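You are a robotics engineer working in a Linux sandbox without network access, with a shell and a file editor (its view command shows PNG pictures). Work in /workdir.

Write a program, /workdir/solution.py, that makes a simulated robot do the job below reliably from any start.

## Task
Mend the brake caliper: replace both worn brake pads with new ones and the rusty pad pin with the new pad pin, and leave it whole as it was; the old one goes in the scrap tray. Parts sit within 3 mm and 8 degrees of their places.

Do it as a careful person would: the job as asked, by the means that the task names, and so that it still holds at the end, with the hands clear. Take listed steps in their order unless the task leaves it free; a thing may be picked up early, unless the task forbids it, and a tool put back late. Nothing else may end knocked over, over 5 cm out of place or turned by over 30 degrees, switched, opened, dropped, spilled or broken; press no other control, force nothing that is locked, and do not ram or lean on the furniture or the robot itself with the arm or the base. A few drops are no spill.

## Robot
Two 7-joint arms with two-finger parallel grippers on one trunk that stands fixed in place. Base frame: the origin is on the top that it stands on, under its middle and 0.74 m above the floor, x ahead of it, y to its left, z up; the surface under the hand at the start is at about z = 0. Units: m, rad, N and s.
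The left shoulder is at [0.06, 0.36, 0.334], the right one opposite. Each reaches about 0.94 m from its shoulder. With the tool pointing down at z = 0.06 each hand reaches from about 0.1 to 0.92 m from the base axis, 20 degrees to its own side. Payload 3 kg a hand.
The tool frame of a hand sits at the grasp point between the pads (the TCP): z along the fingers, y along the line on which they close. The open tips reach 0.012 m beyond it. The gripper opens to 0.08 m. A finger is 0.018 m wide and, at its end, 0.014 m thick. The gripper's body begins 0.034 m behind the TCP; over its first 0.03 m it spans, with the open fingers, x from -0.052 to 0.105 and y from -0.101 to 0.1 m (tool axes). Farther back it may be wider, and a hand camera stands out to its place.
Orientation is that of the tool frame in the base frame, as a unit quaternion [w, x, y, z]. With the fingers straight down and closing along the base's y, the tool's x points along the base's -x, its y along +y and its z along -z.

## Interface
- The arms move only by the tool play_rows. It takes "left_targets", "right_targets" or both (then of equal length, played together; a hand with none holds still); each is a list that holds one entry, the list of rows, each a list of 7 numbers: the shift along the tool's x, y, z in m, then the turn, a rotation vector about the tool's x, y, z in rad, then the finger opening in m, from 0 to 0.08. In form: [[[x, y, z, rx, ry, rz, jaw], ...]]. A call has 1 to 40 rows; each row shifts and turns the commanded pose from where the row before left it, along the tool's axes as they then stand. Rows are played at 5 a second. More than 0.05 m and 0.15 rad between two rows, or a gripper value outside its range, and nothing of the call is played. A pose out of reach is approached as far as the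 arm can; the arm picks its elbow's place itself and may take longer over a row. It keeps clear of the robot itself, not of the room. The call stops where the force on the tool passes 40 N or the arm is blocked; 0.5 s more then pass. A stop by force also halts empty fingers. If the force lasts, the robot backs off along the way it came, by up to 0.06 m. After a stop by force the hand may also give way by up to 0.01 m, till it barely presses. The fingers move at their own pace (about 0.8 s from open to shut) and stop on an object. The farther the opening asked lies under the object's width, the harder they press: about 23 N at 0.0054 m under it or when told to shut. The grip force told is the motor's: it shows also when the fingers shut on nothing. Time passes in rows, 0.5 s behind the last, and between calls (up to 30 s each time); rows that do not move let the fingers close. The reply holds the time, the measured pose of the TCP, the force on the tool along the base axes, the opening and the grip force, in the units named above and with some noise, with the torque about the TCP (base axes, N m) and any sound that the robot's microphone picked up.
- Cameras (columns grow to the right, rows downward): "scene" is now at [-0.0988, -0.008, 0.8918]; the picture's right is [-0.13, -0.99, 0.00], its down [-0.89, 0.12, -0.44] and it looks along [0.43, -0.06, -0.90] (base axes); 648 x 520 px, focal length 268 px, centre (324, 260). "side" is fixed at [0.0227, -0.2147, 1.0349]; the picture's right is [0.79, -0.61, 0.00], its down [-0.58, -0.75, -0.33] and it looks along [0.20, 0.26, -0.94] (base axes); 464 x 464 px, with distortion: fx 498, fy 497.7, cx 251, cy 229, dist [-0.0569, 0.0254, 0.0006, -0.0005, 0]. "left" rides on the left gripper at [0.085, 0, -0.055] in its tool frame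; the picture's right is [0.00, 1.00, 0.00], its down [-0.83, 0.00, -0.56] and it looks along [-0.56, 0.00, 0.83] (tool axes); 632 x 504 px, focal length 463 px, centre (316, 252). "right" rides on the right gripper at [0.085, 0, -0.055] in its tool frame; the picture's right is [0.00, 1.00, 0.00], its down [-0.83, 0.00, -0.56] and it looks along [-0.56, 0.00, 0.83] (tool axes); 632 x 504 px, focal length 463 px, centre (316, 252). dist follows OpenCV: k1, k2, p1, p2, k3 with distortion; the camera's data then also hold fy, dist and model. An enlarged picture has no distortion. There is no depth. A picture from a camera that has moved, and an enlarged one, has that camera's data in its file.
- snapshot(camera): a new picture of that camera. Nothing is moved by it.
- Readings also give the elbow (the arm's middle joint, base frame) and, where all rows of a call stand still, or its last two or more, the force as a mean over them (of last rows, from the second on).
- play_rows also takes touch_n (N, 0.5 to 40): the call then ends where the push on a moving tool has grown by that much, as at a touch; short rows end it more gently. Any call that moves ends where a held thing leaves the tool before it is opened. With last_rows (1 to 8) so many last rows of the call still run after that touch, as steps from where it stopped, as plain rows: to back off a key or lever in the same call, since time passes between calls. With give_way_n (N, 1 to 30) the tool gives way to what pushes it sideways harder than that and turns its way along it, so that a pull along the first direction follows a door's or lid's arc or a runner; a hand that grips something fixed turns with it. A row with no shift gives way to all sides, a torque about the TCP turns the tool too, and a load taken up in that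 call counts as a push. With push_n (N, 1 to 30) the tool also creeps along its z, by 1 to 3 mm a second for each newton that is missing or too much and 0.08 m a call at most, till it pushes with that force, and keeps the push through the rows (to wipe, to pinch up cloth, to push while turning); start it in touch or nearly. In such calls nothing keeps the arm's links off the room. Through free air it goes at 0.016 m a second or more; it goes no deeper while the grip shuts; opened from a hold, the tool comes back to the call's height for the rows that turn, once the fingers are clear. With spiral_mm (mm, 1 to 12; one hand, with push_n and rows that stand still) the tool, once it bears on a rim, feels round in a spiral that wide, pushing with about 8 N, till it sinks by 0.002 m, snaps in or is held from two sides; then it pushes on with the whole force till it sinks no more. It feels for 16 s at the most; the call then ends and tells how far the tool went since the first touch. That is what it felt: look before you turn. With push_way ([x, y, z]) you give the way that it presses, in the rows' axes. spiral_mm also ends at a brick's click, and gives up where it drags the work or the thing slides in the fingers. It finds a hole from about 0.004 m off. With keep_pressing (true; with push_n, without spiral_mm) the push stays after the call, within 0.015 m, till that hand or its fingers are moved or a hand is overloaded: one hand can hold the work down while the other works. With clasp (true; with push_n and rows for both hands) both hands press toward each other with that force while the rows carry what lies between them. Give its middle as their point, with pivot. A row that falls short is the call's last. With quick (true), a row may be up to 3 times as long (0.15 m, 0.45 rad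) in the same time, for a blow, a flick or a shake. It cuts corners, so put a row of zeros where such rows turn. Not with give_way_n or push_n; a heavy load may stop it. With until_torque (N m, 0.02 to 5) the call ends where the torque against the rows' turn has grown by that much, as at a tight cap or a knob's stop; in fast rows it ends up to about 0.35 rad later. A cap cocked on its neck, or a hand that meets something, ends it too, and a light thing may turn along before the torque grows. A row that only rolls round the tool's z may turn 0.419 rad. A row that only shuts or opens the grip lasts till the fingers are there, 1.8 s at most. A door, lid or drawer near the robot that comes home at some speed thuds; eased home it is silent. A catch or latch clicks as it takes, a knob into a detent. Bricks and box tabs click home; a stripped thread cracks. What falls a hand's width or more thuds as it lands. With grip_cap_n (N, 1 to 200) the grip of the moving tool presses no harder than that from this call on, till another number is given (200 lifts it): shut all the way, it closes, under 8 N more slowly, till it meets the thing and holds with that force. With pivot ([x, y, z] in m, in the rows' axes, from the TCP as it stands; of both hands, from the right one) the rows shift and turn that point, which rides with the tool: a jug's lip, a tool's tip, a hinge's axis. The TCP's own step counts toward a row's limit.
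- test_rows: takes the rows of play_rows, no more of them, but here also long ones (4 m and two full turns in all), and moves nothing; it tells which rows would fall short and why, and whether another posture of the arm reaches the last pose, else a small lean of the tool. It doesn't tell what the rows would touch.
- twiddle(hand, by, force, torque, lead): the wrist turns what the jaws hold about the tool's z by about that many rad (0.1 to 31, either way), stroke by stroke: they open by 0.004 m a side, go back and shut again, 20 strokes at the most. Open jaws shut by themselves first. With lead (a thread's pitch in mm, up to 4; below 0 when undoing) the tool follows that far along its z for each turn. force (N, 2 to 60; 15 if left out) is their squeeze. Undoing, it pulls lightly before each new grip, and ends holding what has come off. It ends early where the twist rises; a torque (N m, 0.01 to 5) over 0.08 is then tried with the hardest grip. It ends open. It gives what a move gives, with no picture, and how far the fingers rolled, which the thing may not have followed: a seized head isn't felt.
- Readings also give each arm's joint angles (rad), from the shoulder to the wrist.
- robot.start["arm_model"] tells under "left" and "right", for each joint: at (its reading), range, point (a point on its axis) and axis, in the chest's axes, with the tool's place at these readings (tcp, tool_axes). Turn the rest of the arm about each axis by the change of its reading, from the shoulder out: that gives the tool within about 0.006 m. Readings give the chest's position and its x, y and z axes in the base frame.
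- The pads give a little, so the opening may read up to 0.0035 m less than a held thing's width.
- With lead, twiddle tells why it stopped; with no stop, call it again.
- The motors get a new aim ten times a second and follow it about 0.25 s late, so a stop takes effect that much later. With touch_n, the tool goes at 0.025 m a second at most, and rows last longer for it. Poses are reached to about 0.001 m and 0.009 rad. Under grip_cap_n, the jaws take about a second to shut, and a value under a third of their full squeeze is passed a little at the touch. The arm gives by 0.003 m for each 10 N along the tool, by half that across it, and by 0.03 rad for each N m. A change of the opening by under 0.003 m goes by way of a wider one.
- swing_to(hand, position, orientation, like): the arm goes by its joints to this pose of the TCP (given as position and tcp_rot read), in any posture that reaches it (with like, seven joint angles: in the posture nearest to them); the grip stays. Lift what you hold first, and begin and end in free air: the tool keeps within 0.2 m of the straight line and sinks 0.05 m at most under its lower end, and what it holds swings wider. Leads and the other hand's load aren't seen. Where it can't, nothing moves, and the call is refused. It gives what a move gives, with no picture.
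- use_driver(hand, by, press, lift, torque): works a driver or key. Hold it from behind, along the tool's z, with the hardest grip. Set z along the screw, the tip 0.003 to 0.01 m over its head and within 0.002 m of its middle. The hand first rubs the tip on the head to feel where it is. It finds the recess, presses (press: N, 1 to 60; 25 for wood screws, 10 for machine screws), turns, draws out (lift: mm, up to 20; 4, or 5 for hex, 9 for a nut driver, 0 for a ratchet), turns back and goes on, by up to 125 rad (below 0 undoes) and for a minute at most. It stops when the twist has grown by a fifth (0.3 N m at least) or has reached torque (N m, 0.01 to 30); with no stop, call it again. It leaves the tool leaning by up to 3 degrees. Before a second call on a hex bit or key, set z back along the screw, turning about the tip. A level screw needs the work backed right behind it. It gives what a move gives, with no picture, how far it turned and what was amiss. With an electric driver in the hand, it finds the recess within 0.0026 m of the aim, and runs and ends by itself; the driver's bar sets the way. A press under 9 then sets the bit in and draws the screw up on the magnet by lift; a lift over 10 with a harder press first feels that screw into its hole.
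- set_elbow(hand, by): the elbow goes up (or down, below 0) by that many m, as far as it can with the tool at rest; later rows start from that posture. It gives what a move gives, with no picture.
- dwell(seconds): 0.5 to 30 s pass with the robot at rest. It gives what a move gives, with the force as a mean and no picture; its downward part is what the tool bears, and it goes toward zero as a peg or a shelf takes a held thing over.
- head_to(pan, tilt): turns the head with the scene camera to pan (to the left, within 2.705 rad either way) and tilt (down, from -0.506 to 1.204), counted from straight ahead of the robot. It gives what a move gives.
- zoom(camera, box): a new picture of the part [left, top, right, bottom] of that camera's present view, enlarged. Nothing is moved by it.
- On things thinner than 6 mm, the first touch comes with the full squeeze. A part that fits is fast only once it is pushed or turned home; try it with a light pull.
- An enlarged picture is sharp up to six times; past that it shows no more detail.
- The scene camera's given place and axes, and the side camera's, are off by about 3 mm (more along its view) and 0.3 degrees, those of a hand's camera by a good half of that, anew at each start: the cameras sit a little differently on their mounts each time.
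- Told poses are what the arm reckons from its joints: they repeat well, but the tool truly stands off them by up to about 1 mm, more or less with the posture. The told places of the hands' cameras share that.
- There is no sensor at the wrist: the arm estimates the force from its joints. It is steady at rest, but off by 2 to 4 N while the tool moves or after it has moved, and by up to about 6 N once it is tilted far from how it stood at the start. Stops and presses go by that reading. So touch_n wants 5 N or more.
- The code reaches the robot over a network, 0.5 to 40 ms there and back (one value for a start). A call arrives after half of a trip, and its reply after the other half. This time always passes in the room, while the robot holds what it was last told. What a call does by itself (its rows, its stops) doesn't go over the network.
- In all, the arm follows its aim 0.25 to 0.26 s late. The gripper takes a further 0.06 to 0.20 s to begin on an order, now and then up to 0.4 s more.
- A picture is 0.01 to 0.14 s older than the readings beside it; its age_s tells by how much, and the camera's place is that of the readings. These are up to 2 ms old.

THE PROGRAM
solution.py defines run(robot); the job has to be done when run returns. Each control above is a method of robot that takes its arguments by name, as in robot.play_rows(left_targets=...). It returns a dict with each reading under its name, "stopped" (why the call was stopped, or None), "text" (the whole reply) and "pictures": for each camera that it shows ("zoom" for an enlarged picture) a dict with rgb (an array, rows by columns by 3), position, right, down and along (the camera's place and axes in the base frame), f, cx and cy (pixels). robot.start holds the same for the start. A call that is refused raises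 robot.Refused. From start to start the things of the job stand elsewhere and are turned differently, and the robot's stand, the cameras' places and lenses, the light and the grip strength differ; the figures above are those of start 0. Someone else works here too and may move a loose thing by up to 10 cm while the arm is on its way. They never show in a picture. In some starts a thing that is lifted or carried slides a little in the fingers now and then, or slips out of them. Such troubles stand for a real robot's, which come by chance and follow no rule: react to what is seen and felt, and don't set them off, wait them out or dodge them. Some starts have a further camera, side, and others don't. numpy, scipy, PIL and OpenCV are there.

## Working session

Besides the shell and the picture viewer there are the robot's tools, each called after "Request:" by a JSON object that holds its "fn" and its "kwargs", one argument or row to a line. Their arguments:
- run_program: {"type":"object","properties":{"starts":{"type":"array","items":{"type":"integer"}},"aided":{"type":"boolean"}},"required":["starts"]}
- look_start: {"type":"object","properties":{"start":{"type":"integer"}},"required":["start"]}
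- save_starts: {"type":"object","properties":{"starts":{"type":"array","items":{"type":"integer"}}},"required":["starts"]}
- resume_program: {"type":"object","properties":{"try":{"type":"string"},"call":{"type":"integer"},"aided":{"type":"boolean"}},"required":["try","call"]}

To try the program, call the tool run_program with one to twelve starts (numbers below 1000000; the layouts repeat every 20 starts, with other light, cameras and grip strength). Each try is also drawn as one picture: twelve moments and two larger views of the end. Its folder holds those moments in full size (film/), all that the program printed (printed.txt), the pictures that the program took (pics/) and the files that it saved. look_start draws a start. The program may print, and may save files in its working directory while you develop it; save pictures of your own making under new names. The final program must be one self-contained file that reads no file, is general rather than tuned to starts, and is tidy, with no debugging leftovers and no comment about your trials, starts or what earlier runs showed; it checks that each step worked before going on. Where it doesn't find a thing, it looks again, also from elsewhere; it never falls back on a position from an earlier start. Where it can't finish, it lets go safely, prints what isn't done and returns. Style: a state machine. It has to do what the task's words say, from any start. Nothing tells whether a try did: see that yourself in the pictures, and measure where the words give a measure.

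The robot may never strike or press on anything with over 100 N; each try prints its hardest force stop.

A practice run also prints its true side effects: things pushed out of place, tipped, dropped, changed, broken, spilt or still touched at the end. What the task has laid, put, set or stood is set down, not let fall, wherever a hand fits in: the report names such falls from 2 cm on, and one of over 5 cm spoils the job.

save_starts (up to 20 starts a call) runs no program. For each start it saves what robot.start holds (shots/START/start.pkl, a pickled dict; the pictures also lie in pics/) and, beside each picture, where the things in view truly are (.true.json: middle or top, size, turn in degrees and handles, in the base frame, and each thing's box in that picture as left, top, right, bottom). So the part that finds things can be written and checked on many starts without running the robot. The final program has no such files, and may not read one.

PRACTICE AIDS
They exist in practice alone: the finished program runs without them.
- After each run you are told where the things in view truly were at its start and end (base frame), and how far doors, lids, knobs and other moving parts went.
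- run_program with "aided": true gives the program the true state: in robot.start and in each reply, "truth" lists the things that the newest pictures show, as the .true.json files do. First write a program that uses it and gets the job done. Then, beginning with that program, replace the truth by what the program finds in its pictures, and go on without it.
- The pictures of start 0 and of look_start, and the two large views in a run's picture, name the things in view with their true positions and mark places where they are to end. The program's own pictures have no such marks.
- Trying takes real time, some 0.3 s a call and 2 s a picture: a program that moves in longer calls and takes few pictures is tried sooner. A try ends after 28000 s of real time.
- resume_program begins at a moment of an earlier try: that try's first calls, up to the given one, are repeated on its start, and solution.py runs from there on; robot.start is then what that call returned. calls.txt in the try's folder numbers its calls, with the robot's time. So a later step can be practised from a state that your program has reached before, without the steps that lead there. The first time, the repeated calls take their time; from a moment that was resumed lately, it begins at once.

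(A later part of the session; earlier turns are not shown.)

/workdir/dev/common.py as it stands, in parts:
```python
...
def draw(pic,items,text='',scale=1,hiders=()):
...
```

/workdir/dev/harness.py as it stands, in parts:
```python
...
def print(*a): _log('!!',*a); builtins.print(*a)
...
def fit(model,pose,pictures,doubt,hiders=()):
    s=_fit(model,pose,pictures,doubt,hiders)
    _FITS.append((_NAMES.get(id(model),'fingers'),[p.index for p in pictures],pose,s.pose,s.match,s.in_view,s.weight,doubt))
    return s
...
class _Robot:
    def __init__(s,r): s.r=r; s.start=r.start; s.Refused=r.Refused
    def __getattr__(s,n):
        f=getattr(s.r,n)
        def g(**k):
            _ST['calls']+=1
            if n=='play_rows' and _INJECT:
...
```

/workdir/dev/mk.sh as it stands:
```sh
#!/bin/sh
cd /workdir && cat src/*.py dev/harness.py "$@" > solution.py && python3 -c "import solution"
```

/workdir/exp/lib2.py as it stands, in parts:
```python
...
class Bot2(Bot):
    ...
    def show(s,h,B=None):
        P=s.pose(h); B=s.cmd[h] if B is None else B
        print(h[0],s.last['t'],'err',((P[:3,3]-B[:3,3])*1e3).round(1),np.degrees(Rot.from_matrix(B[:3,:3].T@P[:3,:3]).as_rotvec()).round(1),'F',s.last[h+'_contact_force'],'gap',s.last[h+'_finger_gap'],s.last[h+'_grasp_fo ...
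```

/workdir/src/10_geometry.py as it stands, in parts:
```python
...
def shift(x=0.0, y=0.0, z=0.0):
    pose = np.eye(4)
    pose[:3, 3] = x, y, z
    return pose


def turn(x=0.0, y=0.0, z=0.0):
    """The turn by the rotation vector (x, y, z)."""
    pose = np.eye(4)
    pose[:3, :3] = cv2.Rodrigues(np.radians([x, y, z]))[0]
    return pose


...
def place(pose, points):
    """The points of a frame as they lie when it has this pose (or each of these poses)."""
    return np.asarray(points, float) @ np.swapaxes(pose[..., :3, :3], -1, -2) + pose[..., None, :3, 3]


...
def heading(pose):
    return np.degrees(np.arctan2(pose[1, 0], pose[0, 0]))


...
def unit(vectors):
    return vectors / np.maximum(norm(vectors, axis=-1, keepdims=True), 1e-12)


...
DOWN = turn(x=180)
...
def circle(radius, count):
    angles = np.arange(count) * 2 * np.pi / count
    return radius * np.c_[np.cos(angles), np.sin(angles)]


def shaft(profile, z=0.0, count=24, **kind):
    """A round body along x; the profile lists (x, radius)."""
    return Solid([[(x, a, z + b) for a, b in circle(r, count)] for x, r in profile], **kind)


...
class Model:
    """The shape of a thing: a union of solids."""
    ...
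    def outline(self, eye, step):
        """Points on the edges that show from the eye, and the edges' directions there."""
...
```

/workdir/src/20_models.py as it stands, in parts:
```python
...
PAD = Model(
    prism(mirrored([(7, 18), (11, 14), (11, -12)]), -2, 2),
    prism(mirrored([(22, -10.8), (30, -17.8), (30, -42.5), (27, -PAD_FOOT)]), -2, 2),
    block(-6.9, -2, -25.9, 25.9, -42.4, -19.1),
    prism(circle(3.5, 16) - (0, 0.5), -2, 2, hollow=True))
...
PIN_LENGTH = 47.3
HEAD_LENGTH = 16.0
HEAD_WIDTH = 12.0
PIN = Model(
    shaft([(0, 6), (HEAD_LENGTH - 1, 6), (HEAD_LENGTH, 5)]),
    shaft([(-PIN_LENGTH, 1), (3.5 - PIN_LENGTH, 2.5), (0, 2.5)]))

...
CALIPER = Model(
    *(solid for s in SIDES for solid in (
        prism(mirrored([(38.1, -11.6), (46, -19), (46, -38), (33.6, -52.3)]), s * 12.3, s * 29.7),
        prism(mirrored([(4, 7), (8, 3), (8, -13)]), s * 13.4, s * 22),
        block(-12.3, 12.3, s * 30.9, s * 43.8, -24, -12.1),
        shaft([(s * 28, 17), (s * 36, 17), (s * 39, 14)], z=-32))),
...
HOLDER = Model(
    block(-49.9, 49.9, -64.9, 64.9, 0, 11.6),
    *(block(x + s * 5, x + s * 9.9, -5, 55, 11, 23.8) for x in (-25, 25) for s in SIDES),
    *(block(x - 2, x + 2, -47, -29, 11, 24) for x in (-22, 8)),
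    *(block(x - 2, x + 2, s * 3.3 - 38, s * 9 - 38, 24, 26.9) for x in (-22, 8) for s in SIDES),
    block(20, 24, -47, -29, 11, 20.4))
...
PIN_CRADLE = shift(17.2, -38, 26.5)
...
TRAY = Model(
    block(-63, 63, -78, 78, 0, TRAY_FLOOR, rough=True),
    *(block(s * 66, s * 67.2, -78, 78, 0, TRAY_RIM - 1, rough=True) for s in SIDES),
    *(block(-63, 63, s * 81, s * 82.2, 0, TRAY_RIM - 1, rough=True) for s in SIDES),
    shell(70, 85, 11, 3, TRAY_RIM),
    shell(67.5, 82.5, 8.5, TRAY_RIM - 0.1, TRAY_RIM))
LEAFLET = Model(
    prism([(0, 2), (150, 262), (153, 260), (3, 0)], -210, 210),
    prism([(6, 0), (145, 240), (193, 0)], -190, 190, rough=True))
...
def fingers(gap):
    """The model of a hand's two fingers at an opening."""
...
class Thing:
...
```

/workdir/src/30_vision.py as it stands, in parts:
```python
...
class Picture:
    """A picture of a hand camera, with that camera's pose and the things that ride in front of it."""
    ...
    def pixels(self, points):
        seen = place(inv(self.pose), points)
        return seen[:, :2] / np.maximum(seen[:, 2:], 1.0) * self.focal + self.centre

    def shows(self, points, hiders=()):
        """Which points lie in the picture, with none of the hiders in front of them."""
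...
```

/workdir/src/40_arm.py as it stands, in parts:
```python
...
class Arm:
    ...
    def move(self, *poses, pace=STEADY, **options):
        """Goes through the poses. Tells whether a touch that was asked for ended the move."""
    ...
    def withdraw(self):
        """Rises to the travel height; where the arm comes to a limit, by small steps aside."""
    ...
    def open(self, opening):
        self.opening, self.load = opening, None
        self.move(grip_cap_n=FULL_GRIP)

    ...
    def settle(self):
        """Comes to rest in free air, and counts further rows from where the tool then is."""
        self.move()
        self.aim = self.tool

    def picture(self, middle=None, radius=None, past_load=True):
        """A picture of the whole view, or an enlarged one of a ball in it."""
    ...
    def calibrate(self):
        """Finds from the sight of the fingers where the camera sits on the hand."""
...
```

View /workdir/runs/013_start2/film.png

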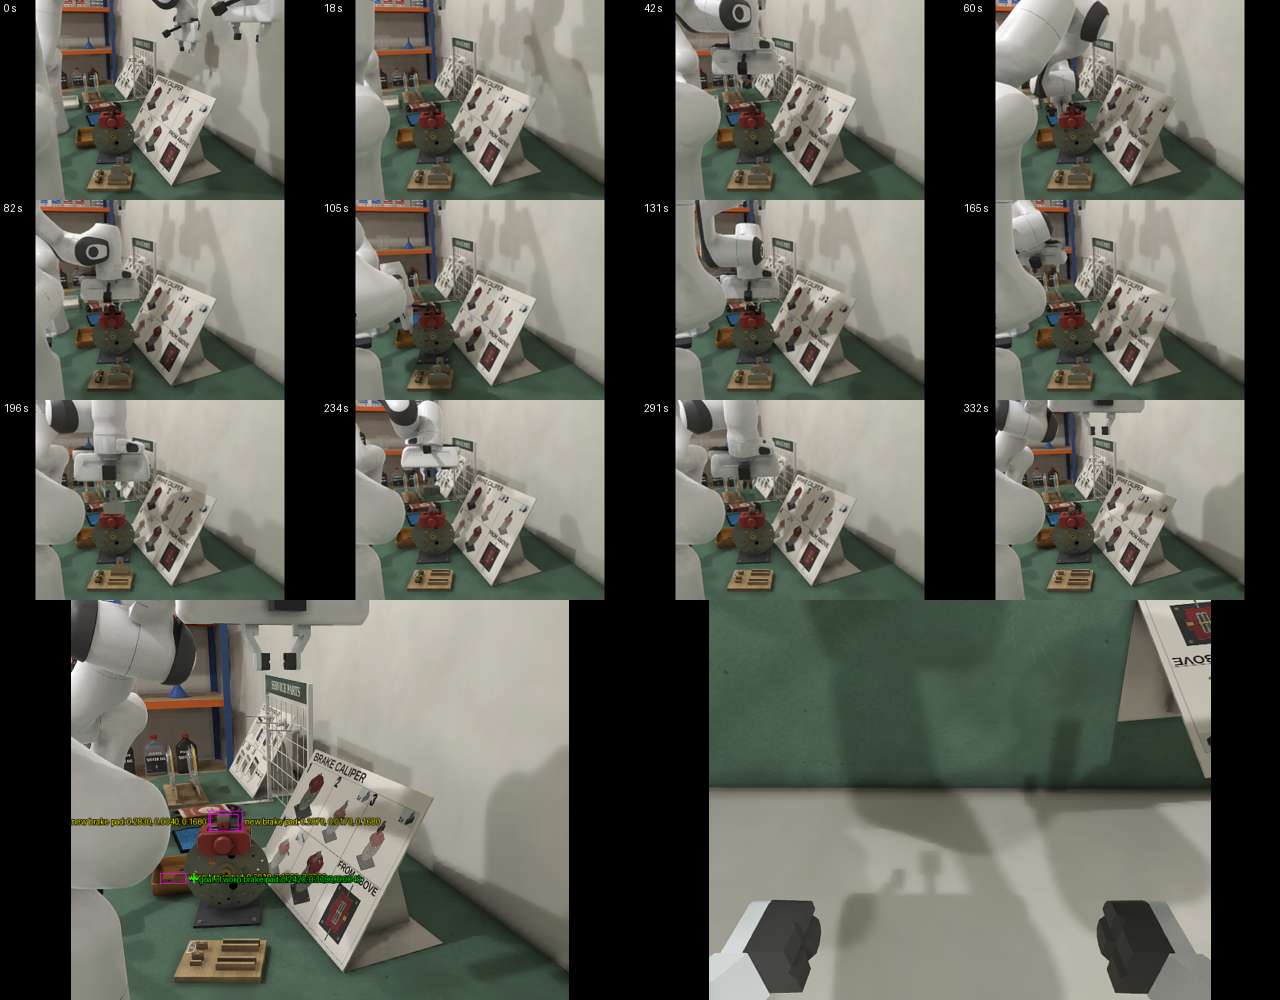

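```bash
cd /workdir && cat > dev/show.py <<'E'
# usage: show.py run pic pic ...   draws the last fits of those pictures
exec(open('/workdir/dev/common.py').read())
M=dict(PAD=PAD,PIN=PIN,CALIPER=CALIPER,HOLDER=HOLDER,TRAY=TRAY,LEAFLET=LEAFLET)
def load(run):
    return pickle.load(open(glob.glob(f'/workdir/runs/{run}*/log.pkl')[0],'rb'))
def pic_of(d,fg=True,ld=False):
    p=Picture(dict(rgb=cv2.imdecode(d['jpg'],1),f=d['f'],cx=d['cx'],cy=d['cy']),d['pose'])
    p.foreground=[Thing('f',fingers(d['gap']),d['tool'])] if fg else []
    if ld and d['load']: p.foreground.append(Thing('l',M[d['load'][0]],d['tool']@d['load'][1]))
    return p
if __name__=='__main__':
    P,F=load(sys.argv[1]); ims=[]
    for a in sys.argv[2:]:
        raw=a.endswith('r'); i=int(a.rstrip('r'))
        d=P[i]; p=pic_of(d); fs=[f for f in F if i in f[1] and f[0] in M]
        best={}
        for f in fs:
            if f[0] not in best or f[6]>best[f[0]][6]: best[f[0]]=f
        ims.append(draw(p,[] if raw else [(M[n],f[3]) for n,f in best.items()],f"{i} {d['tag']} "+' '.join(f'{n} {f[6]:.2f}' for n,f in best.items())))
    cols=2 if len(ims)<=4 else 3
    while len(ims)%cols: ims.append(np.zeros_like(ims[0]))
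    ims=[cv2.resize(i,ims[0].shape[1::-1]) for i in ims]
    out=np.vstack([np.hstack(ims[k:k+cols]) for k in range(0,len(ims),cols)])
    if out.shape[1]>1500: out=cv2.resize(out,None,fx=1500/out.shape[1],fy=1500/out.shape[1],interpolation=cv2.INTER_AREA)
    cv2.imwrite('/workdir/dev/out.png',out)
E
python3 dev/show.py 013 56 57 59 60; python3 - <<'E'
exec(open('/workdir/dev/show.py').read().split("if __name__")[0])
P,F=load('013')
for i in (55,56,57,58,59,60,61,62,63,64,68,72):
    d=P[i]; t=d['truth']; 
    T=t if isinstance(t,list) else t.get('things',t)
    tr=[x for x in T if x['name']=='new pad pin']
    fs=[f for f in F if i in f[1] and f[0]=='PIN']
    print(i,[(x['centre'],x['size']) for x in tr],[ (place(f[3],[(-15.65,0,0)])[0],round(f[6],2)) for f in fs])
E
```

```text
55 [([0.21, -0.14, 0.027], [0.012, 0.012, 0.063])] []
56 [([0.21, -0.14, 0.027], [0.012, 0.012, 0.063])] [(array([ 209.35, -139.46,   25.95]), np.float64(0.68))]
57 [([0.209, -0.139, 0.292], [0.012, 0.012, 0.063])] [(array([ 208.76, -139.29,  291.02]), np.float64(0.62)), (array([ 208.72, -139.37,  290.82]), np.float64(0.62)), (array([ 209.32, -137.69,  293.12]), np.float64(0.64))]
58 [([0.283, 0.0, 0.231], [0.012, 0.012, 0.063])] [(array([282.61,   0.66, 230.94]), np.float64(0.6)), (array([282.55,   0.35, 230.2 ]), np.float64(0.62)), (array([282.53,   0.29, 230.06]), np.float64(0.62))]
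59 [([0.283, 0.0, 0.231], [0.012, 0.012, 0.063])] []
60 [([0.27, -0.046, 0.182], [0.012, 0.012, 0.063])] [(array([269.72, -46.01, 180.96]), np.float64(0.66)), (array([269.71, -46.02, 180.93]), np.float64(0.66)), (array([269.72, -46.01, 180.94]), np.float64(0.66))]
61 [([0.27, -0.052, 0.293], [0.012, 0.012, 0.063])] [(array([269.16, -52.8 , 291.16]), np.float64(0.64)), (array([269.13, -52.92, 290.93]), np.float64(0.64)), (array([269.12, -52.93, 290.9 ]), np.float64(0.64))]
62 [([0.283, 0.003, 0.234], [0.012, 0.012, 0.063])] [(array([282.72,   3.46, 232.07]), np.float64(0.62)), (array([282.72,   3.47, 232.09]), np.float64(0.61)), (array([282.71,   3.46, 232.06]), np.float64(0.62))]
63 [([0.283, 0.003, 0.234], [0.012, 0.012, 0.063])] []
64 [([0.27, -0.047, 0.183], [0.012, 0.012, 0.063])] [(array([269.81, -46.58, 181.54]), np.float64(0.66)), (array([269.81, -46.6 , 181.51]), np.float64(0.66)), (array([269.8 , -46.6 , 181.49]), np.float64(0.66))]
68 [([0.27, -0.046, 0.182], [0.012, 0.012, 0.063])] [(array([269.7 , -45.73, 180.71]), np.float64(0.65)), (array([269.69, -45.77, 180.61]), np.float64(0.65)), (array([269.69, -45.78, 180.59]), np.float64(0.65))]
72 [([0.27, -0.046, 0.183], [0.012, 0.012, 0.063])] [(array([269.87, -46.29, 181.96]), np.float64(0.68)), (array([269.9 , -46.27, 182.04]), np.float64(0.68)), (array([269.9 , -46.26, 182.05]), np.float64(0.68))]
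```

View /workdir/dev/out.png

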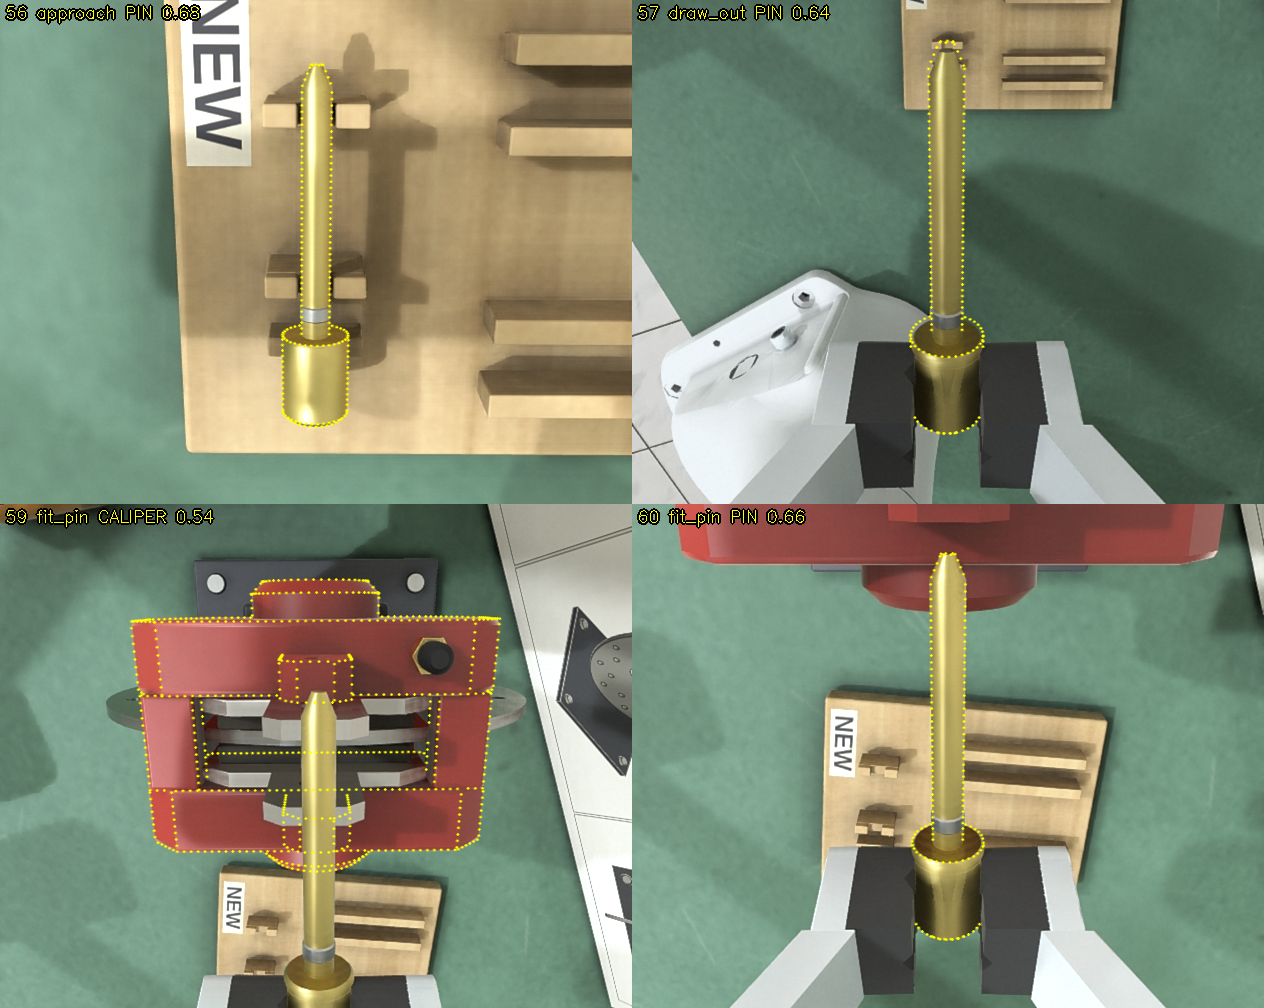

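```bash
cd /workdir && cat > dev/x_pinshots.py <<'E'

def _prepare(job,robot):
    def go():
        arm=job.arm=job.arms[1]
        arm.withdraw(); arm.calibrate()
        pin=shift(204,-154.1,26.5)@turn(z=-110)
        arm.opening=70
        for pitch,roll,h in ((0,0,25),(-25,0,30),(20,0,50),(0,35,60),(0,-35,60)):
            tool=pin@shift(10)@turn(x=roll)@turn(y=pitch)@turn(z=180)@DOWN@shift(z=-7.5-h)
            try:
                arm.move(shift(z=40)@tool,tool); arm.settle()
            except Trouble as t: print(t); continue
            arm.picture(place(pin,[(-15,0,0)])[0],40)
            for x in (-43,-22,-2,10): arm.picture(place(pin,[(x,0,0)])[0],9)
        arm.withdraw()
    job.run=go
E
dev/mk.sh dev/x_pinshots.py; grep -n "" runs/013_start2/calls.txt | sed -n '216,222p' | cut -c1-150
```

```text
216:216 257.0 s play_rows
217:217 257.0 s snapshot
218:218 257.1 s zoom
219:219 258.3 s play_rows
220:220 260.0 s play_rows
221:221 261.1 s play_rows
222:222 263.3 s play_rows
```

Request:
{"fn": "resume_program", "kwargs": {
  "try": "013_start2",
  "call": 218,
  "aided": true
}}

```text
start 2: the program ran to its end; ended at 262 s after 3 calls; force stops 0; side effects: none; picture: runs/014_start2/film.png
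truly, at the start (base frame, m): new brake pad middle [0.261, -0.184, 0.044], turned -110.0 degrees; new brake pad middle [0.278, -0.137, 0.044], turned -110.0 degrees; new pad pin middle [0.21, -0.14, 0.027], turned 15.0 degrees; worn brake pad middle [0.283, 0.003, 0.168], turned -105.0 degrees; worn brake pad middle [0.287, 0.017, 0.168], turned 75.0 degrees; rusty pad pin middle [0.283, 0.004, 0.181], turned -105.0 degrees; scrap tray top [0.242, 0.179, 0.004], turned -96.0 degrees; brake leaflet middle [0.49, -0.024, 0.133], turned -85.0 degrees
truly, at the end (base frame, m): new brake pad middle [0.283, 0.004, 0.168], turned -105.0 degrees; new brake pad middle [0.287, 0.017, 0.168], turned 75.0 degrees; new pad pin middle [0.21, -0.14, 0.027], turned -3.0 degrees; worn brake pad middle [0.201, 0.16, 0.009], turned 175.0 degrees; worn brake pad middle [0.279, 0.175, 0.009], turned 160.0 degrees; rusty pad pin middle [0.244, 0.228, 0.009], turned 163.0 degrees; scrap tray top [0.242, 0.179, 0.004], turned -96.0 degrees; pad holder middle [0.246, -0.152, 0.014], turned -110.0 degrees; brake leaflet middle [0.49, -0.024, 0.133], turned -85.0 degrees
Traceback (most recent call last):
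  File "solution.py", line 1472, in run
    try: job.run()
         ~~~~~~~^^
  File "solution.py", line 1479, in go
    arm.withdraw(); arm.calibrate()
                    ~~~~~~~~~~~~~^^
  File "solution.py", line 1419, in g
    n=len(_FITS); t=time.process_time(); r=f(self,*a,**k)
                                           ~^^^^^^^^^^^^^
  File "solution.py", line 735, in calibrate
    picture = self.picture()
  File "solution.py", line 1405, in _pic
    p=_picture(self,*a,**k); p.index=len(_PICS)
  File "solution.py", line 718, in picture
    lens = self.robot.start["pictures"][self.side]
           ~~~~~~~~~~~~~~~~~~~~~~~~~~~~^^^^^^^^^^^
KeyError: 'left'
```

```bash
cd /workdir && python3 - <<'E'
p='dev/harness.py'; s=open(p).read()
s=s.replace("    def __init__(s,r): s.r=r; s.start=r.start; s.Refused=r.Refused\n","""    def __init__(s,r):
        s.r=r; s.start=dict(r.start); s.Refused=r.Refused; s.start['pictures']=dict(s.start.get('pictures') or {})
        for h in ('left','right'):
            if h not in s.start['pictures']: s.start['pictures'][h]=r.snapshot(camera=h)['pictures'][h]
""")
open(p,'w').write(s)
E
dev/mk.sh dev/x_pinshots.py
```

```text
(no output)
```

Request:
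{"fn": "resume_program", "kwargs": {
  "try": "013_start2",
  "call": 218,
  "aided": true
}}

```text
start 2: the program ran to its end; ended at 281 s after 36 calls; force stops 0; side effects: none; picture: runs/015_start2/film.png
truly, at the start (base frame, m): new brake pad middle [0.261, -0.184, 0.044], turned -110.0 degrees; new brake pad middle [0.278, -0.137, 0.044], turned -110.0 degrees; new pad pin middle [0.21, -0.14, 0.027], turned 15.0 degrees; worn brake pad middle [0.283, 0.003, 0.168], turned -105.0 degrees; worn brake pad middle [0.287, 0.017, 0.168], turned 75.0 degrees; rusty pad pin middle [0.283, 0.004, 0.181], turned -105.0 degrees; scrap tray top [0.242, 0.179, 0.004], turned -96.0 degrees; brake leaflet middle [0.49, -0.024, 0.133], turned -85.0 degrees
truly, at the end (base frame, m): new brake pad middle [0.284, 0.003, 0.168], turned -105.0 degrees; new brake pad middle [0.287, 0.017, 0.168], turned 75.0 degrees; new pad pin middle [0.21, -0.14, 0.027], turned -3.0 degrees; worn brake pad middle [0.201, 0.16, 0.009], turned 175.0 degrees; worn brake pad middle [0.279, 0.175, 0.009], turned 160.0 degrees; scrap tray top [0.242, 0.179, 0.004], turned -96.0 degrees; pad holder middle [0.246, -0.152, 0.014], turned -110.0 degrees; brake leaflet middle [0.49, -0.024, 0.133], turned -85.0 degrees
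the left arm was stopped: stopped in row 6 (left hand): the arm was blocked (hand on something outside); the commanded pose is now the measured one
```

```bash
cd /workdir && python3 dev/show.py 015 1r 2r 3r 4r 5r 16r 17r 19r 20r; cat runs/015_start2/log.txt | cut -c1-250
```

```text
       l 260.8 {'grip_cap_n': 200.0} p [ 199.5 -164.6  300.1] F [-1.2  0.1  0.2] gap 59.7 0.0 []
    calibrate left fingers -> False w 0.54 m 0.54 v 1.00 pic [0] d [-2.2  0.3  2.9 -0.  -0.   0. ] at [ 199.3 -166.1  296.8] cpu 0.1
       l 267.7 {} p [ 206.7 -150.1   74.1] F [-0.2  0.   1.1] gap 69.5 0.0 ['the left wrist leant on something, up to 33 N', 'stops so far: 1', 'stopped in row 6 (left hand): the arm was blocked (hand on something outside); the commanded pose is now 
!! the left arm was stopped: stopped in row 6 (left hand): the arm was blocked (hand on something outside); the commanded pose is now the measured one
       l 269.8 {} p [ 194.1 -181.2   80.1] F [-1.   0.1  1.9] gap 69.5 0.0 ['the left wrist leant on something, up to 7 N', 'stops so far: 1']
       l 270.6 {} p [ 194.2 -181.2   80.3] F [-1.2  0.3  2.1] gap 69.5 0.1 ['stops so far: 1']
       l 273.0 {} p [ 164.4 -150.7   82.3] F [ 0.3 -0.8  2.3] gap 69.5 0.0 ['stops so far: 1']
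       l 273.7 {} p [ 164.2 -150.4   82.1] F [ 0.6 -0.5  2.3] gap 69.5 0.0 ['stops so far: 1']
       l 276.8 {} p [ 237.1 -177.5   81.2] F [-0.5  0.2  0.4] gap 69.5 0.0 ['stops so far: 1']
       l 277.5 {} p [ 237.2 -177.4   81.3] F [-0.6  0.1  0.4] gap 69.5 0.1 ['stops so far: 1']
       l 280.6 {} p [ 237.5 -176.8  300.5] F [-0.5  0.4 -1.1] gap 69.5 0.1 ['stops so far: 1']
```

View /workdir/dev/out.png

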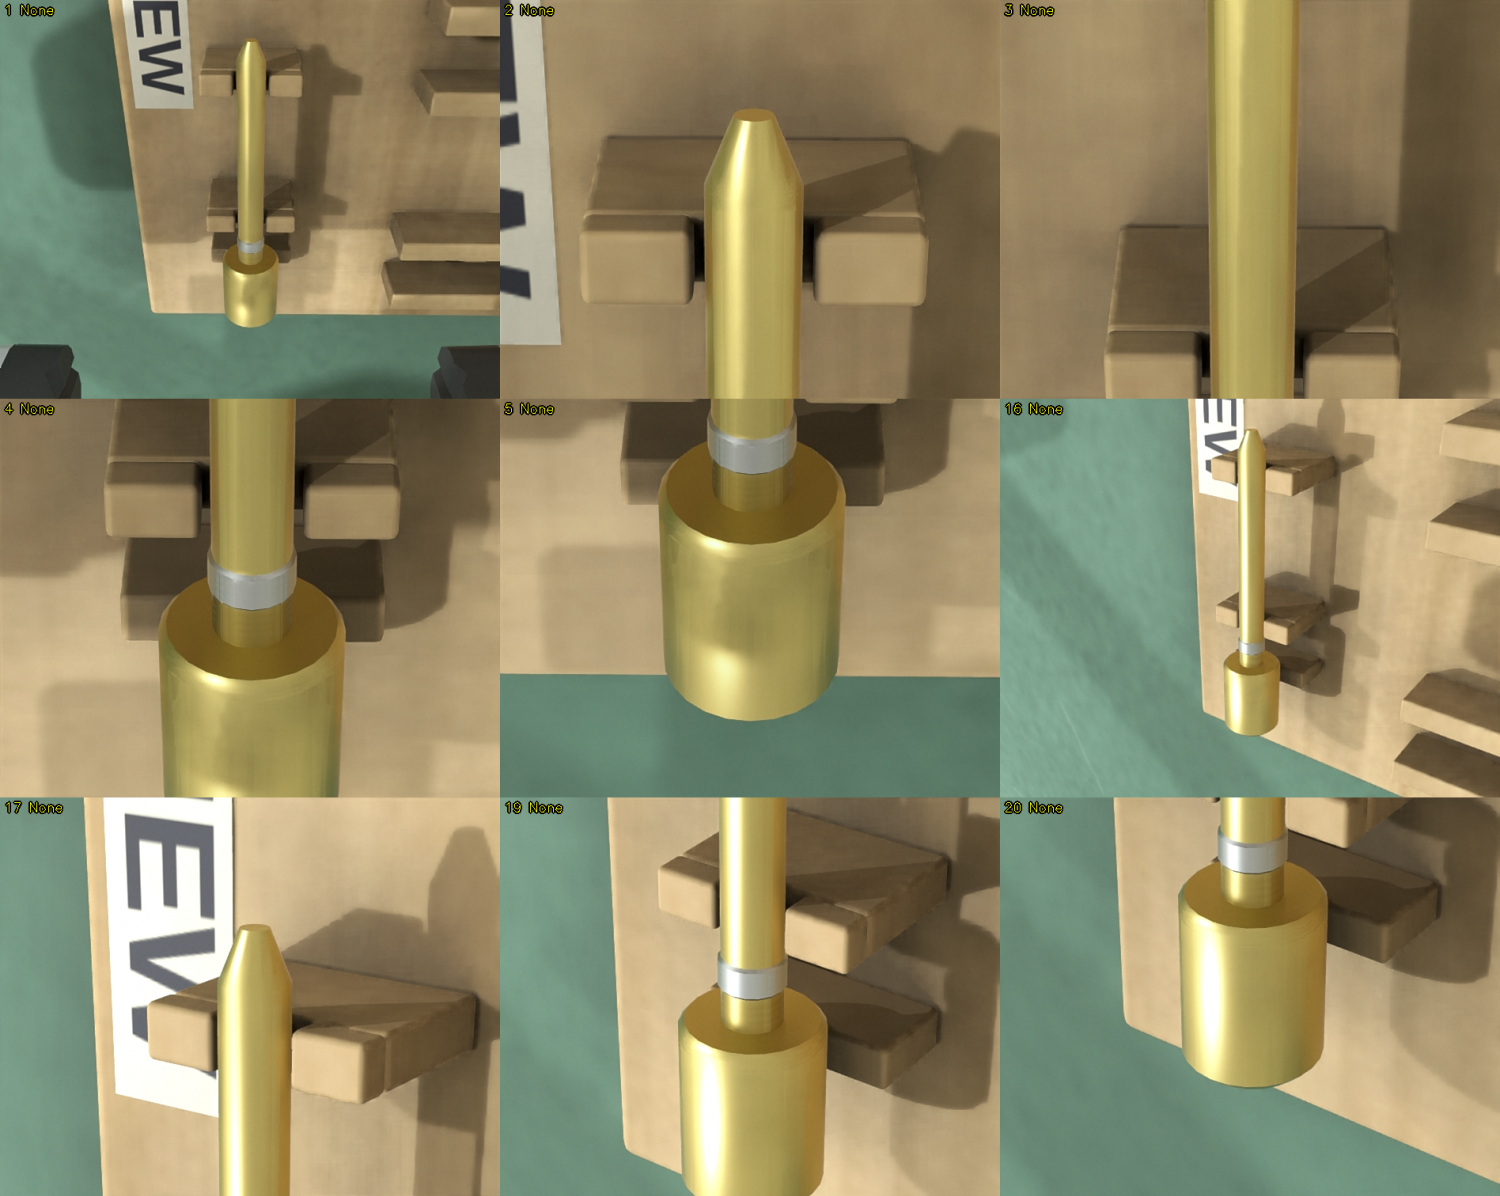

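```bash
cd /workdir && cat > dev/pinfit.py <<'E'
exec(open('/workdir/dev/show.py').read().split("if __name__")[0])
from scipy.optimize import least_squares
P,F=load('015')
pics=[pic_of(d) for d in P[1:]]
print(len(pics),[round(p.focal) for p in pics])
def model(q):
    L,taper,rt,rs,rh,Lh,c0,c1=q
    return Model(shaft([(0,rh-c0),(c0,rh),(Lh-c1,rh),(Lh,rh-c1)],count=48),shaft([(-L,rt),(taper-L,rs),(-5.6,rs)],count=48),shaft([(-5.6,2.7),(0,2.4)],rough=True))
pose=fit(PIN,shift(204,-154.1,26.5)@turn(z=-110),pics[::5],(3,3,3,1,3,3)).pose
print(six(np.eye(4),pose))
# widths along the shank and head, at the multi-view depth
for k,p in enumerate(pics):
    eye=(inv(pose)@p.pose)[:3,3]; out=[]
    for x in (-46.5,-45,-43.5,-42,-36,-28,-20,-12,-7,-4.5,-1.5,3,8,13):
        side=unit(np.cross((1,0,0),eye)); r=np.linspace(-8,8,1601)
        pts=np.array([x,0,0])+r[:,None]*side
        px=p.pixels(place(pose,pts))
        if not p.shows(place(pose,pts[[0,800,-1]])).all(): continue
        prof=sum(cv2.remap(p.tones,(p.pixels(place(pose,pts+(dx,0,0))))[None].astype(np.float32),None,cv2.INTER_CUBIC)[0] for dx in (-.2,-.1,0,.1,.2))
        n=max(int(100/(p.focal/norm(eye))),2)
        g=np.zeros(1601); g[n:-n]=norm(prof[2*n:]-prof[:-2*n],axis=1)
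        R=6 if x>0 else min(2.5,1+(x+47.3)*1.5/3.5)
        e=[r[np.argmax(g*(abs(r-s*R)<0.55))] for s in (-1,1)]
        d=norm(eye[1:]); w=(e[1]-e[0])/2
        out.append(f'{x}:{w*np.cos(np.arctan(w/d)):.2f}({(e[0]+e[1])/2:+.1f})')
    print(k+1,f'{p.focal/norm(eye):.0f}px/mm',' '.join(out))
E
python3 dev/pinfit.py
```

```text
20 [689, 2306, 2306, 2306, 2306, 872, 2312, 2312, 2312, 2306, 874, 2306, 2306, 2306, 2306, 872, 2312, 2312, 2306, 2306]
[ 204.15 -154.24   26.51   -0.12   -0.06 -110.13]
1 6px/mm -46.5:1.13(-0.3) -45:1.44(+0.0) -43.5:2.24(-0.3) -42:2.60(+0.1) -36:1.98(+0.0) -28:2.30(-0.2) -20:2.56(+0.0) -12:2.63(+0.0) -7:2.61(+0.1) -4.5:2.87(+0.0) -1.5:2.65(+0.1) 3:6.00(+0.1) 8:6.07(+0.0) 13:6.04(+0.0)
2 19px/mm -46.5:1.10(-0.3) -45:1.81(+0.4) -43.5:2.57(+0.0) -42:2.58(+0.1) -36:2.13(+0.0)
3 19px/mm -28:2.11(+0.0) -20:2.59(+0.0) -12:2.59(+0.0)
4 19px/mm -12:2.59(+0.0) -7:2.58(+0.0) -4.5:2.84(+0.0) -1.5:2.00(+0.1) 3:6.06(+0.0) 8:6.05(+0.0) 13:6.04(+0.0)
5 19px/mm -4.5:2.84(+0.0) -1.5:2.01(+0.1) 3:6.06(+0.0) 8:6.05(+0.0) 13:6.04(+0.0)
6 6px/mm -46.5:1.13(-0.0) -45:1.44(+0.0) -43.5:2.13(-0.2) -42:2.17(-0.2) -36:2.58(+0.2) -28:2.13(-0.2) -20:2.30(+0.4) -12:2.58(+0.1) -7:2.61(+0.2) -4.5:2.81(+0.1) -1.5:2.59(+0.1) 3:5.99(+0.0) 8:6.04(+0.1) 13:6.05(+0.1)
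7 16px/mm -46.5:1.11(-0.0) -45:1.76(+0.3) -43.5:2.51(+0.3) -42:2.51(+0.3) -36:2.57(+0.2)
8 16px/mm -36:2.58(+0.2) -28:2.46(+0.1) -20:2.50(+0.1) -12:2.58(+0.2)
9 16px/mm -12:2.57(+0.1) -7:2.58(+0.1) -4.5:2.83(+0.1) -1.5:2.59(+0.1) 3:6.02(+0.1) 8:6.04(+0.1) 13:5.99(+0.1)
10 16px/mm -4.5:2.83(+0.1) -1.5:2.60(+0.1) 3:6.02(+0.1) 8:6.03(+0.1) 13:5.97(+0.1)
11 6px/mm -46.5:1.46(-0.1) -45:2.07(-0.0) -43.5:2.54(-0.1) -42:2.55(-0.1) -36:2.54(-0.1) -28:2.54(-0.0) -20:2.53(-0.1) -12:2.55(-0.1) -7:2.48(-0.1) -4.5:2.72(+0.0) -1.5:2.59(-0.0) 3:6.05(+0.0) 8:5.99(-0.0) 13:5.95(-0.0)
12 16px/mm -46.5:1.47(-0.1) -45:2.10(-0.1) -43.5:2.52(-0.1) -42:2.53(-0.1) -36:2.52(-0.1)
13 16px/mm -36:2.52(-0.1) -28:2.53(-0.1) -20:2.53(-0.1) -12:2.54(-0.1) -7:2.84(-0.2)
14 16px/mm -12:2.54(-0.0) -7:2.83(-0.2) -4.5:2.77(-0.0) -1.5:2.53(-0.1) 3:6.05(+0.0) 8:6.01(-0.0) 13:6.02(+0.0)
15 16px/mm -7:2.74(-0.2) -4.5:2.77(-0.0) -1.5:2.53(-0.0) 3:6.06(+0.0) 8:6.02(-0.0) 13:6.00(-0.0)
16 6px/mm -46.5:1.44(+0.0) -45:2.11(-0.1) -43.5:2.46(-0.0) -42:2.51(-0.0) -36:2.49(-0.1) -28:2.23(-0.3) -20:2.24(-0.3) -12:2.53(-0.1) -7:2.26(-0.3) -4.5:2.56(-0.3) -1.5:2.20(+0.3) 3:6.05(-0.2) 8:6.03(-0.1) 13:5.99(-0.1)
17 16px/mm -46.5:1.45(-0.0) -45:2.10(-0.1) -43.5:2.49(-0.0) -42:2.52(-0.0) -36:2.49(-0.1)
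18 16px/mm -36:2.49(-0.1) -28:2.51(-0.1) -20:2.51(-0.1) -12:2.53(-0.1) -7:2.52(-0.1)
19 16px/mm -12:2.54(-0.1) -7:2.52(-0.1) -4.5:2.76(-0.1) -1.5:2.53(-0.1) 3:6.04(-0.2) 8:6.03(-0.1) 13:6.03(-0.1)
20 16px/mm -7:2.52(-0.1) -4.5:2.77(-0.1) -1.5:2.52(-0.1) 3:6.04(-0.2) 8:6.02(-0.2) 13:6.03(-0.2)
```

```bash
cd /workdir && cat > dev/pinfit2.py <<'E'
exec(open('/workdir/dev/show.py').read().split("if __name__")[0])
P,F=load('015')
pics=[pic_of(d) for d in P[1:]]
NEW=Model(shaft([(0,5.5),(0.5,6.03),(15,6.03),(16,5)]),shaft([(-47.3,1.05),(-43.8,2.55),(0,2.55)]),shaft([(-6.2,2.8),(-3.7,2.8)]))
pose=fit(NEW,shift(204,-154.1,26.5)@turn(z=-110),pics,(2,2,2,1,1,1)).pose
print(six(np.eye(4),pose))
ims=[]
for k in (2,7,12,5,10,15):
    p=pics[k-1]; im=cv2.cvtColor(p.rgb,cv2.COLOR_RGB2BGR)
    pts,_=NEW.outline((inv(pose)@p.pose)[:3,3],0.4)
    for u,v in p.pixels(place(pose,pts)): cv2.circle(im,(int(u*16),int(v*16)),16,(255,0,255),-1,cv2.LINE_AA,4)
    ims.append(im[:,120:512])
cv2.imwrite('dev/out.png',np.vstack([np.hstack(ims[:3])[60:340],np.hstack(ims[3:])]))
E
python3 dev/pinfit2.py
```

```text
[ 204.15 -154.22   26.47   -0.02    0.01 -110.11]
```

View /workdir/dev/out.png

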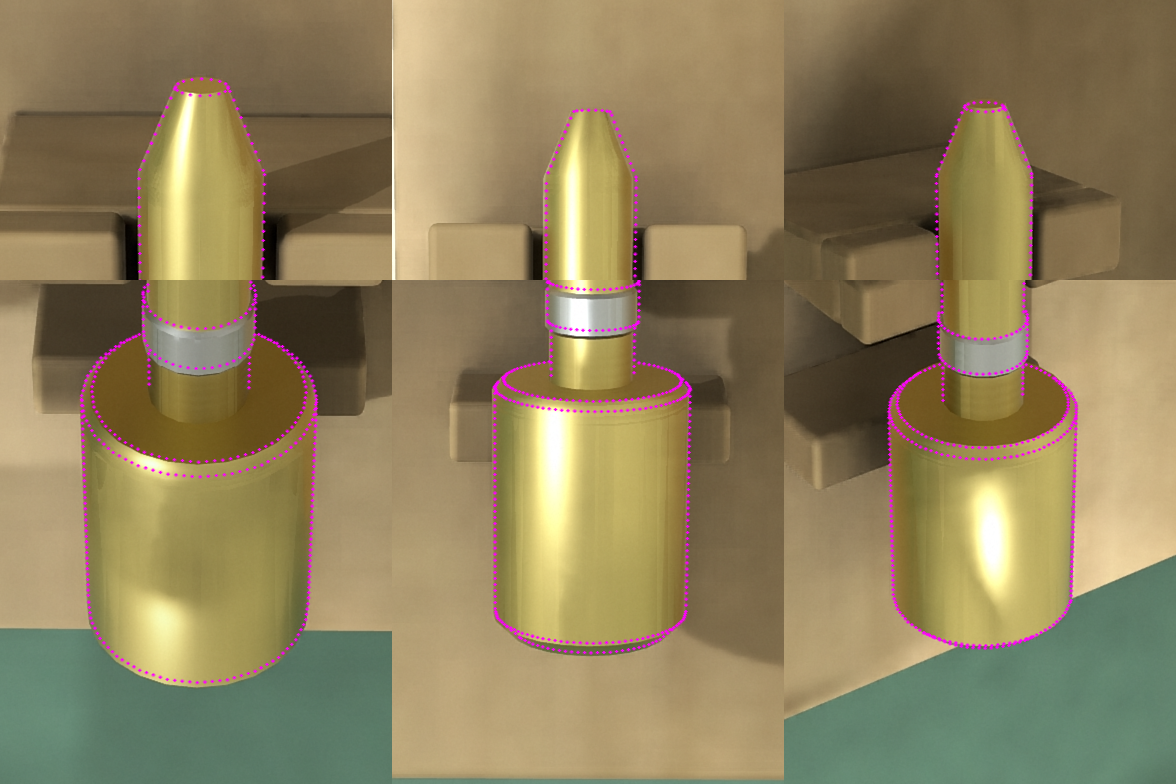

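```bash
cd /workdir && python3 - <<'E'
p='src/20_models.py'; s=open(p).read()
s=s.replace("""HEAD_LENGTH = 16.0
""","")
s=s.replace("""    shaft([(0, 6), (HEAD_LENGTH - 1, 6), (HEAD_LENGTH, 5)]),
    shaft([(-PIN_LENGTH, 1), (3.5 - PIN_LENGTH, 2.5), (0, 2.5)]))""","""    shaft([(0, 5.55), (1, 6.03), (15.2, 6.03), (16.15, 5.1)]),
    shaft([(-PIN_LENGTH, 1.05), (3.5 - PIN_LENGTH, 2.55), (0, 2.55)]),
    shaft([(-5.9, 2.8), (-3.4, 2.8)]))""")
open(p,'w').write(s)
E
python3 - <<'E'
exec(open('/workdir/dev/show.py').read().split("if __name__")[0])
P,F=load('013')
def truth(i):
    t=P[i]['truth']; T=t if isinstance(t,list) else t.get('things',t)
    return np.array([x['centre'] for x in T if x['name']=='new pad pin'][0])*1000
h=[f for f in F if 55 in f[1]][-1][3]
pose=shift(*h[:3,3])@turn(z=heading(h))@PIN_CRADLE
s=fit(PIN,pose,[pic_of(P[56])],(3,3,2,.1,.1,3)); s2=fit(PIN,pose,[pic_of(P[56])],(3,3,2,.1,5,3))
print('cradle',six(pose,s.pose),s.match,'free',six(pose,s2.pose),s2.match)
# tool at grasp: same orientation as in picture 57
tool=P[57]['tool'].copy(); tool[:3,3]=(199.8,-164.9,34.1)
held=inv(tool)@s.pose
for i in (57,58,60,61,62,64,65,68,72):
    p=pic_of(P[i]); T=P[i]['tool']
    a=fit(PIN,T@held,[p],(3,1,3,.1,.1,2)); b=fit(PIN,T@held,[p],(3,1,3,.1,8,2))
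    print(i,'frozen',six(T@held,a.pose),round(a.match,2),'err',place(a.pose,[(-15.6,0,0)])[0]-truth(i),'| free',six(T@held,b.pose)[[0,2,4]],round(b.match,2),'err',place(b.pose,[(-15.6,0,0)])[0]-truth(i))
    held=inv(T)@a.pose
E
```

```text
cradle [ 0.08  0.06 -0.63  0.    0.    0.06] 0.7083884 free [ 0.06  0.06 -0.59  0.    0.13  0.06] 0.70497847
57 frozen [ 0.11 -0.22 -0.03  0.    0.    0.01] 0.75 err [-0.22 -0.18 -0.2 ] | free [0.12 0.04 0.56] 0.76 err [-0.22 -0.19  0.02]
58 frozen [-0.05  0.02  0.06  0.    0.   -0.09] 0.75 err [-0.43  0.51  0.14] | free [-0.06  0.07  0.06] 0.75 err [-0.43  0.52  0.17]
60 frozen [ 0.16 -0.01 -0.18  0.   -0.   -0.04] 0.79 err [-0.26  0.11 -0.05] | free [ 0.17 -0.15  0.22] 0.79 err [-0.26  0.09  0.03]
61 frozen [ 0.63  0.02 -0.16  0.   -0.   -0.14] 0.73 err [-0.8  -0.71 -0.71] | free [ 0.65 -0.25 -0.47] 0.74 err [-0.81 -0.72 -0.93]
62 frozen [-0.22  0.03  0.16  0.   -0.    0.05] 0.76 err [-0.23  0.72 -0.71] | free [-0.2   0.12 -0.15] 0.76 err [-0.23  0.7  -0.79]
64 frozen [ 0.24 -0.02 -0.21  0.   -0.   -0.02] 0.8 err [-0.17  0.54 -0.35] | free [ 0.27 -0.32 -0.53] 0.79 err [-0.18  0.52 -0.61]
65 frozen [ 0.58  0.01 -0.09 -0.   -0.01 -0.09] 0.71 err [-0.36  0.38  0.36] | free [ 0.78 -0.38 -1.02] 0.73 err [-0.41  0.21 -0.21]
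68 frozen [ 0.02  0.   -0.09  0.   -0.01  0.04] 0.77 err [-0.24  0.51  0.34] | free [ 0.19 -0.36 -1.01] 0.79 err [-0.27  0.37 -0.21]
72 frozen [ 1.   -0.01 -0.03 -0.   -0.01 -0.08] 0.69 err [ 0.7  -0.04  1.09] | free [ 1.38 -0.68 -2.22] 0.74 err [ 0.21 -0.21 -0.11]
```

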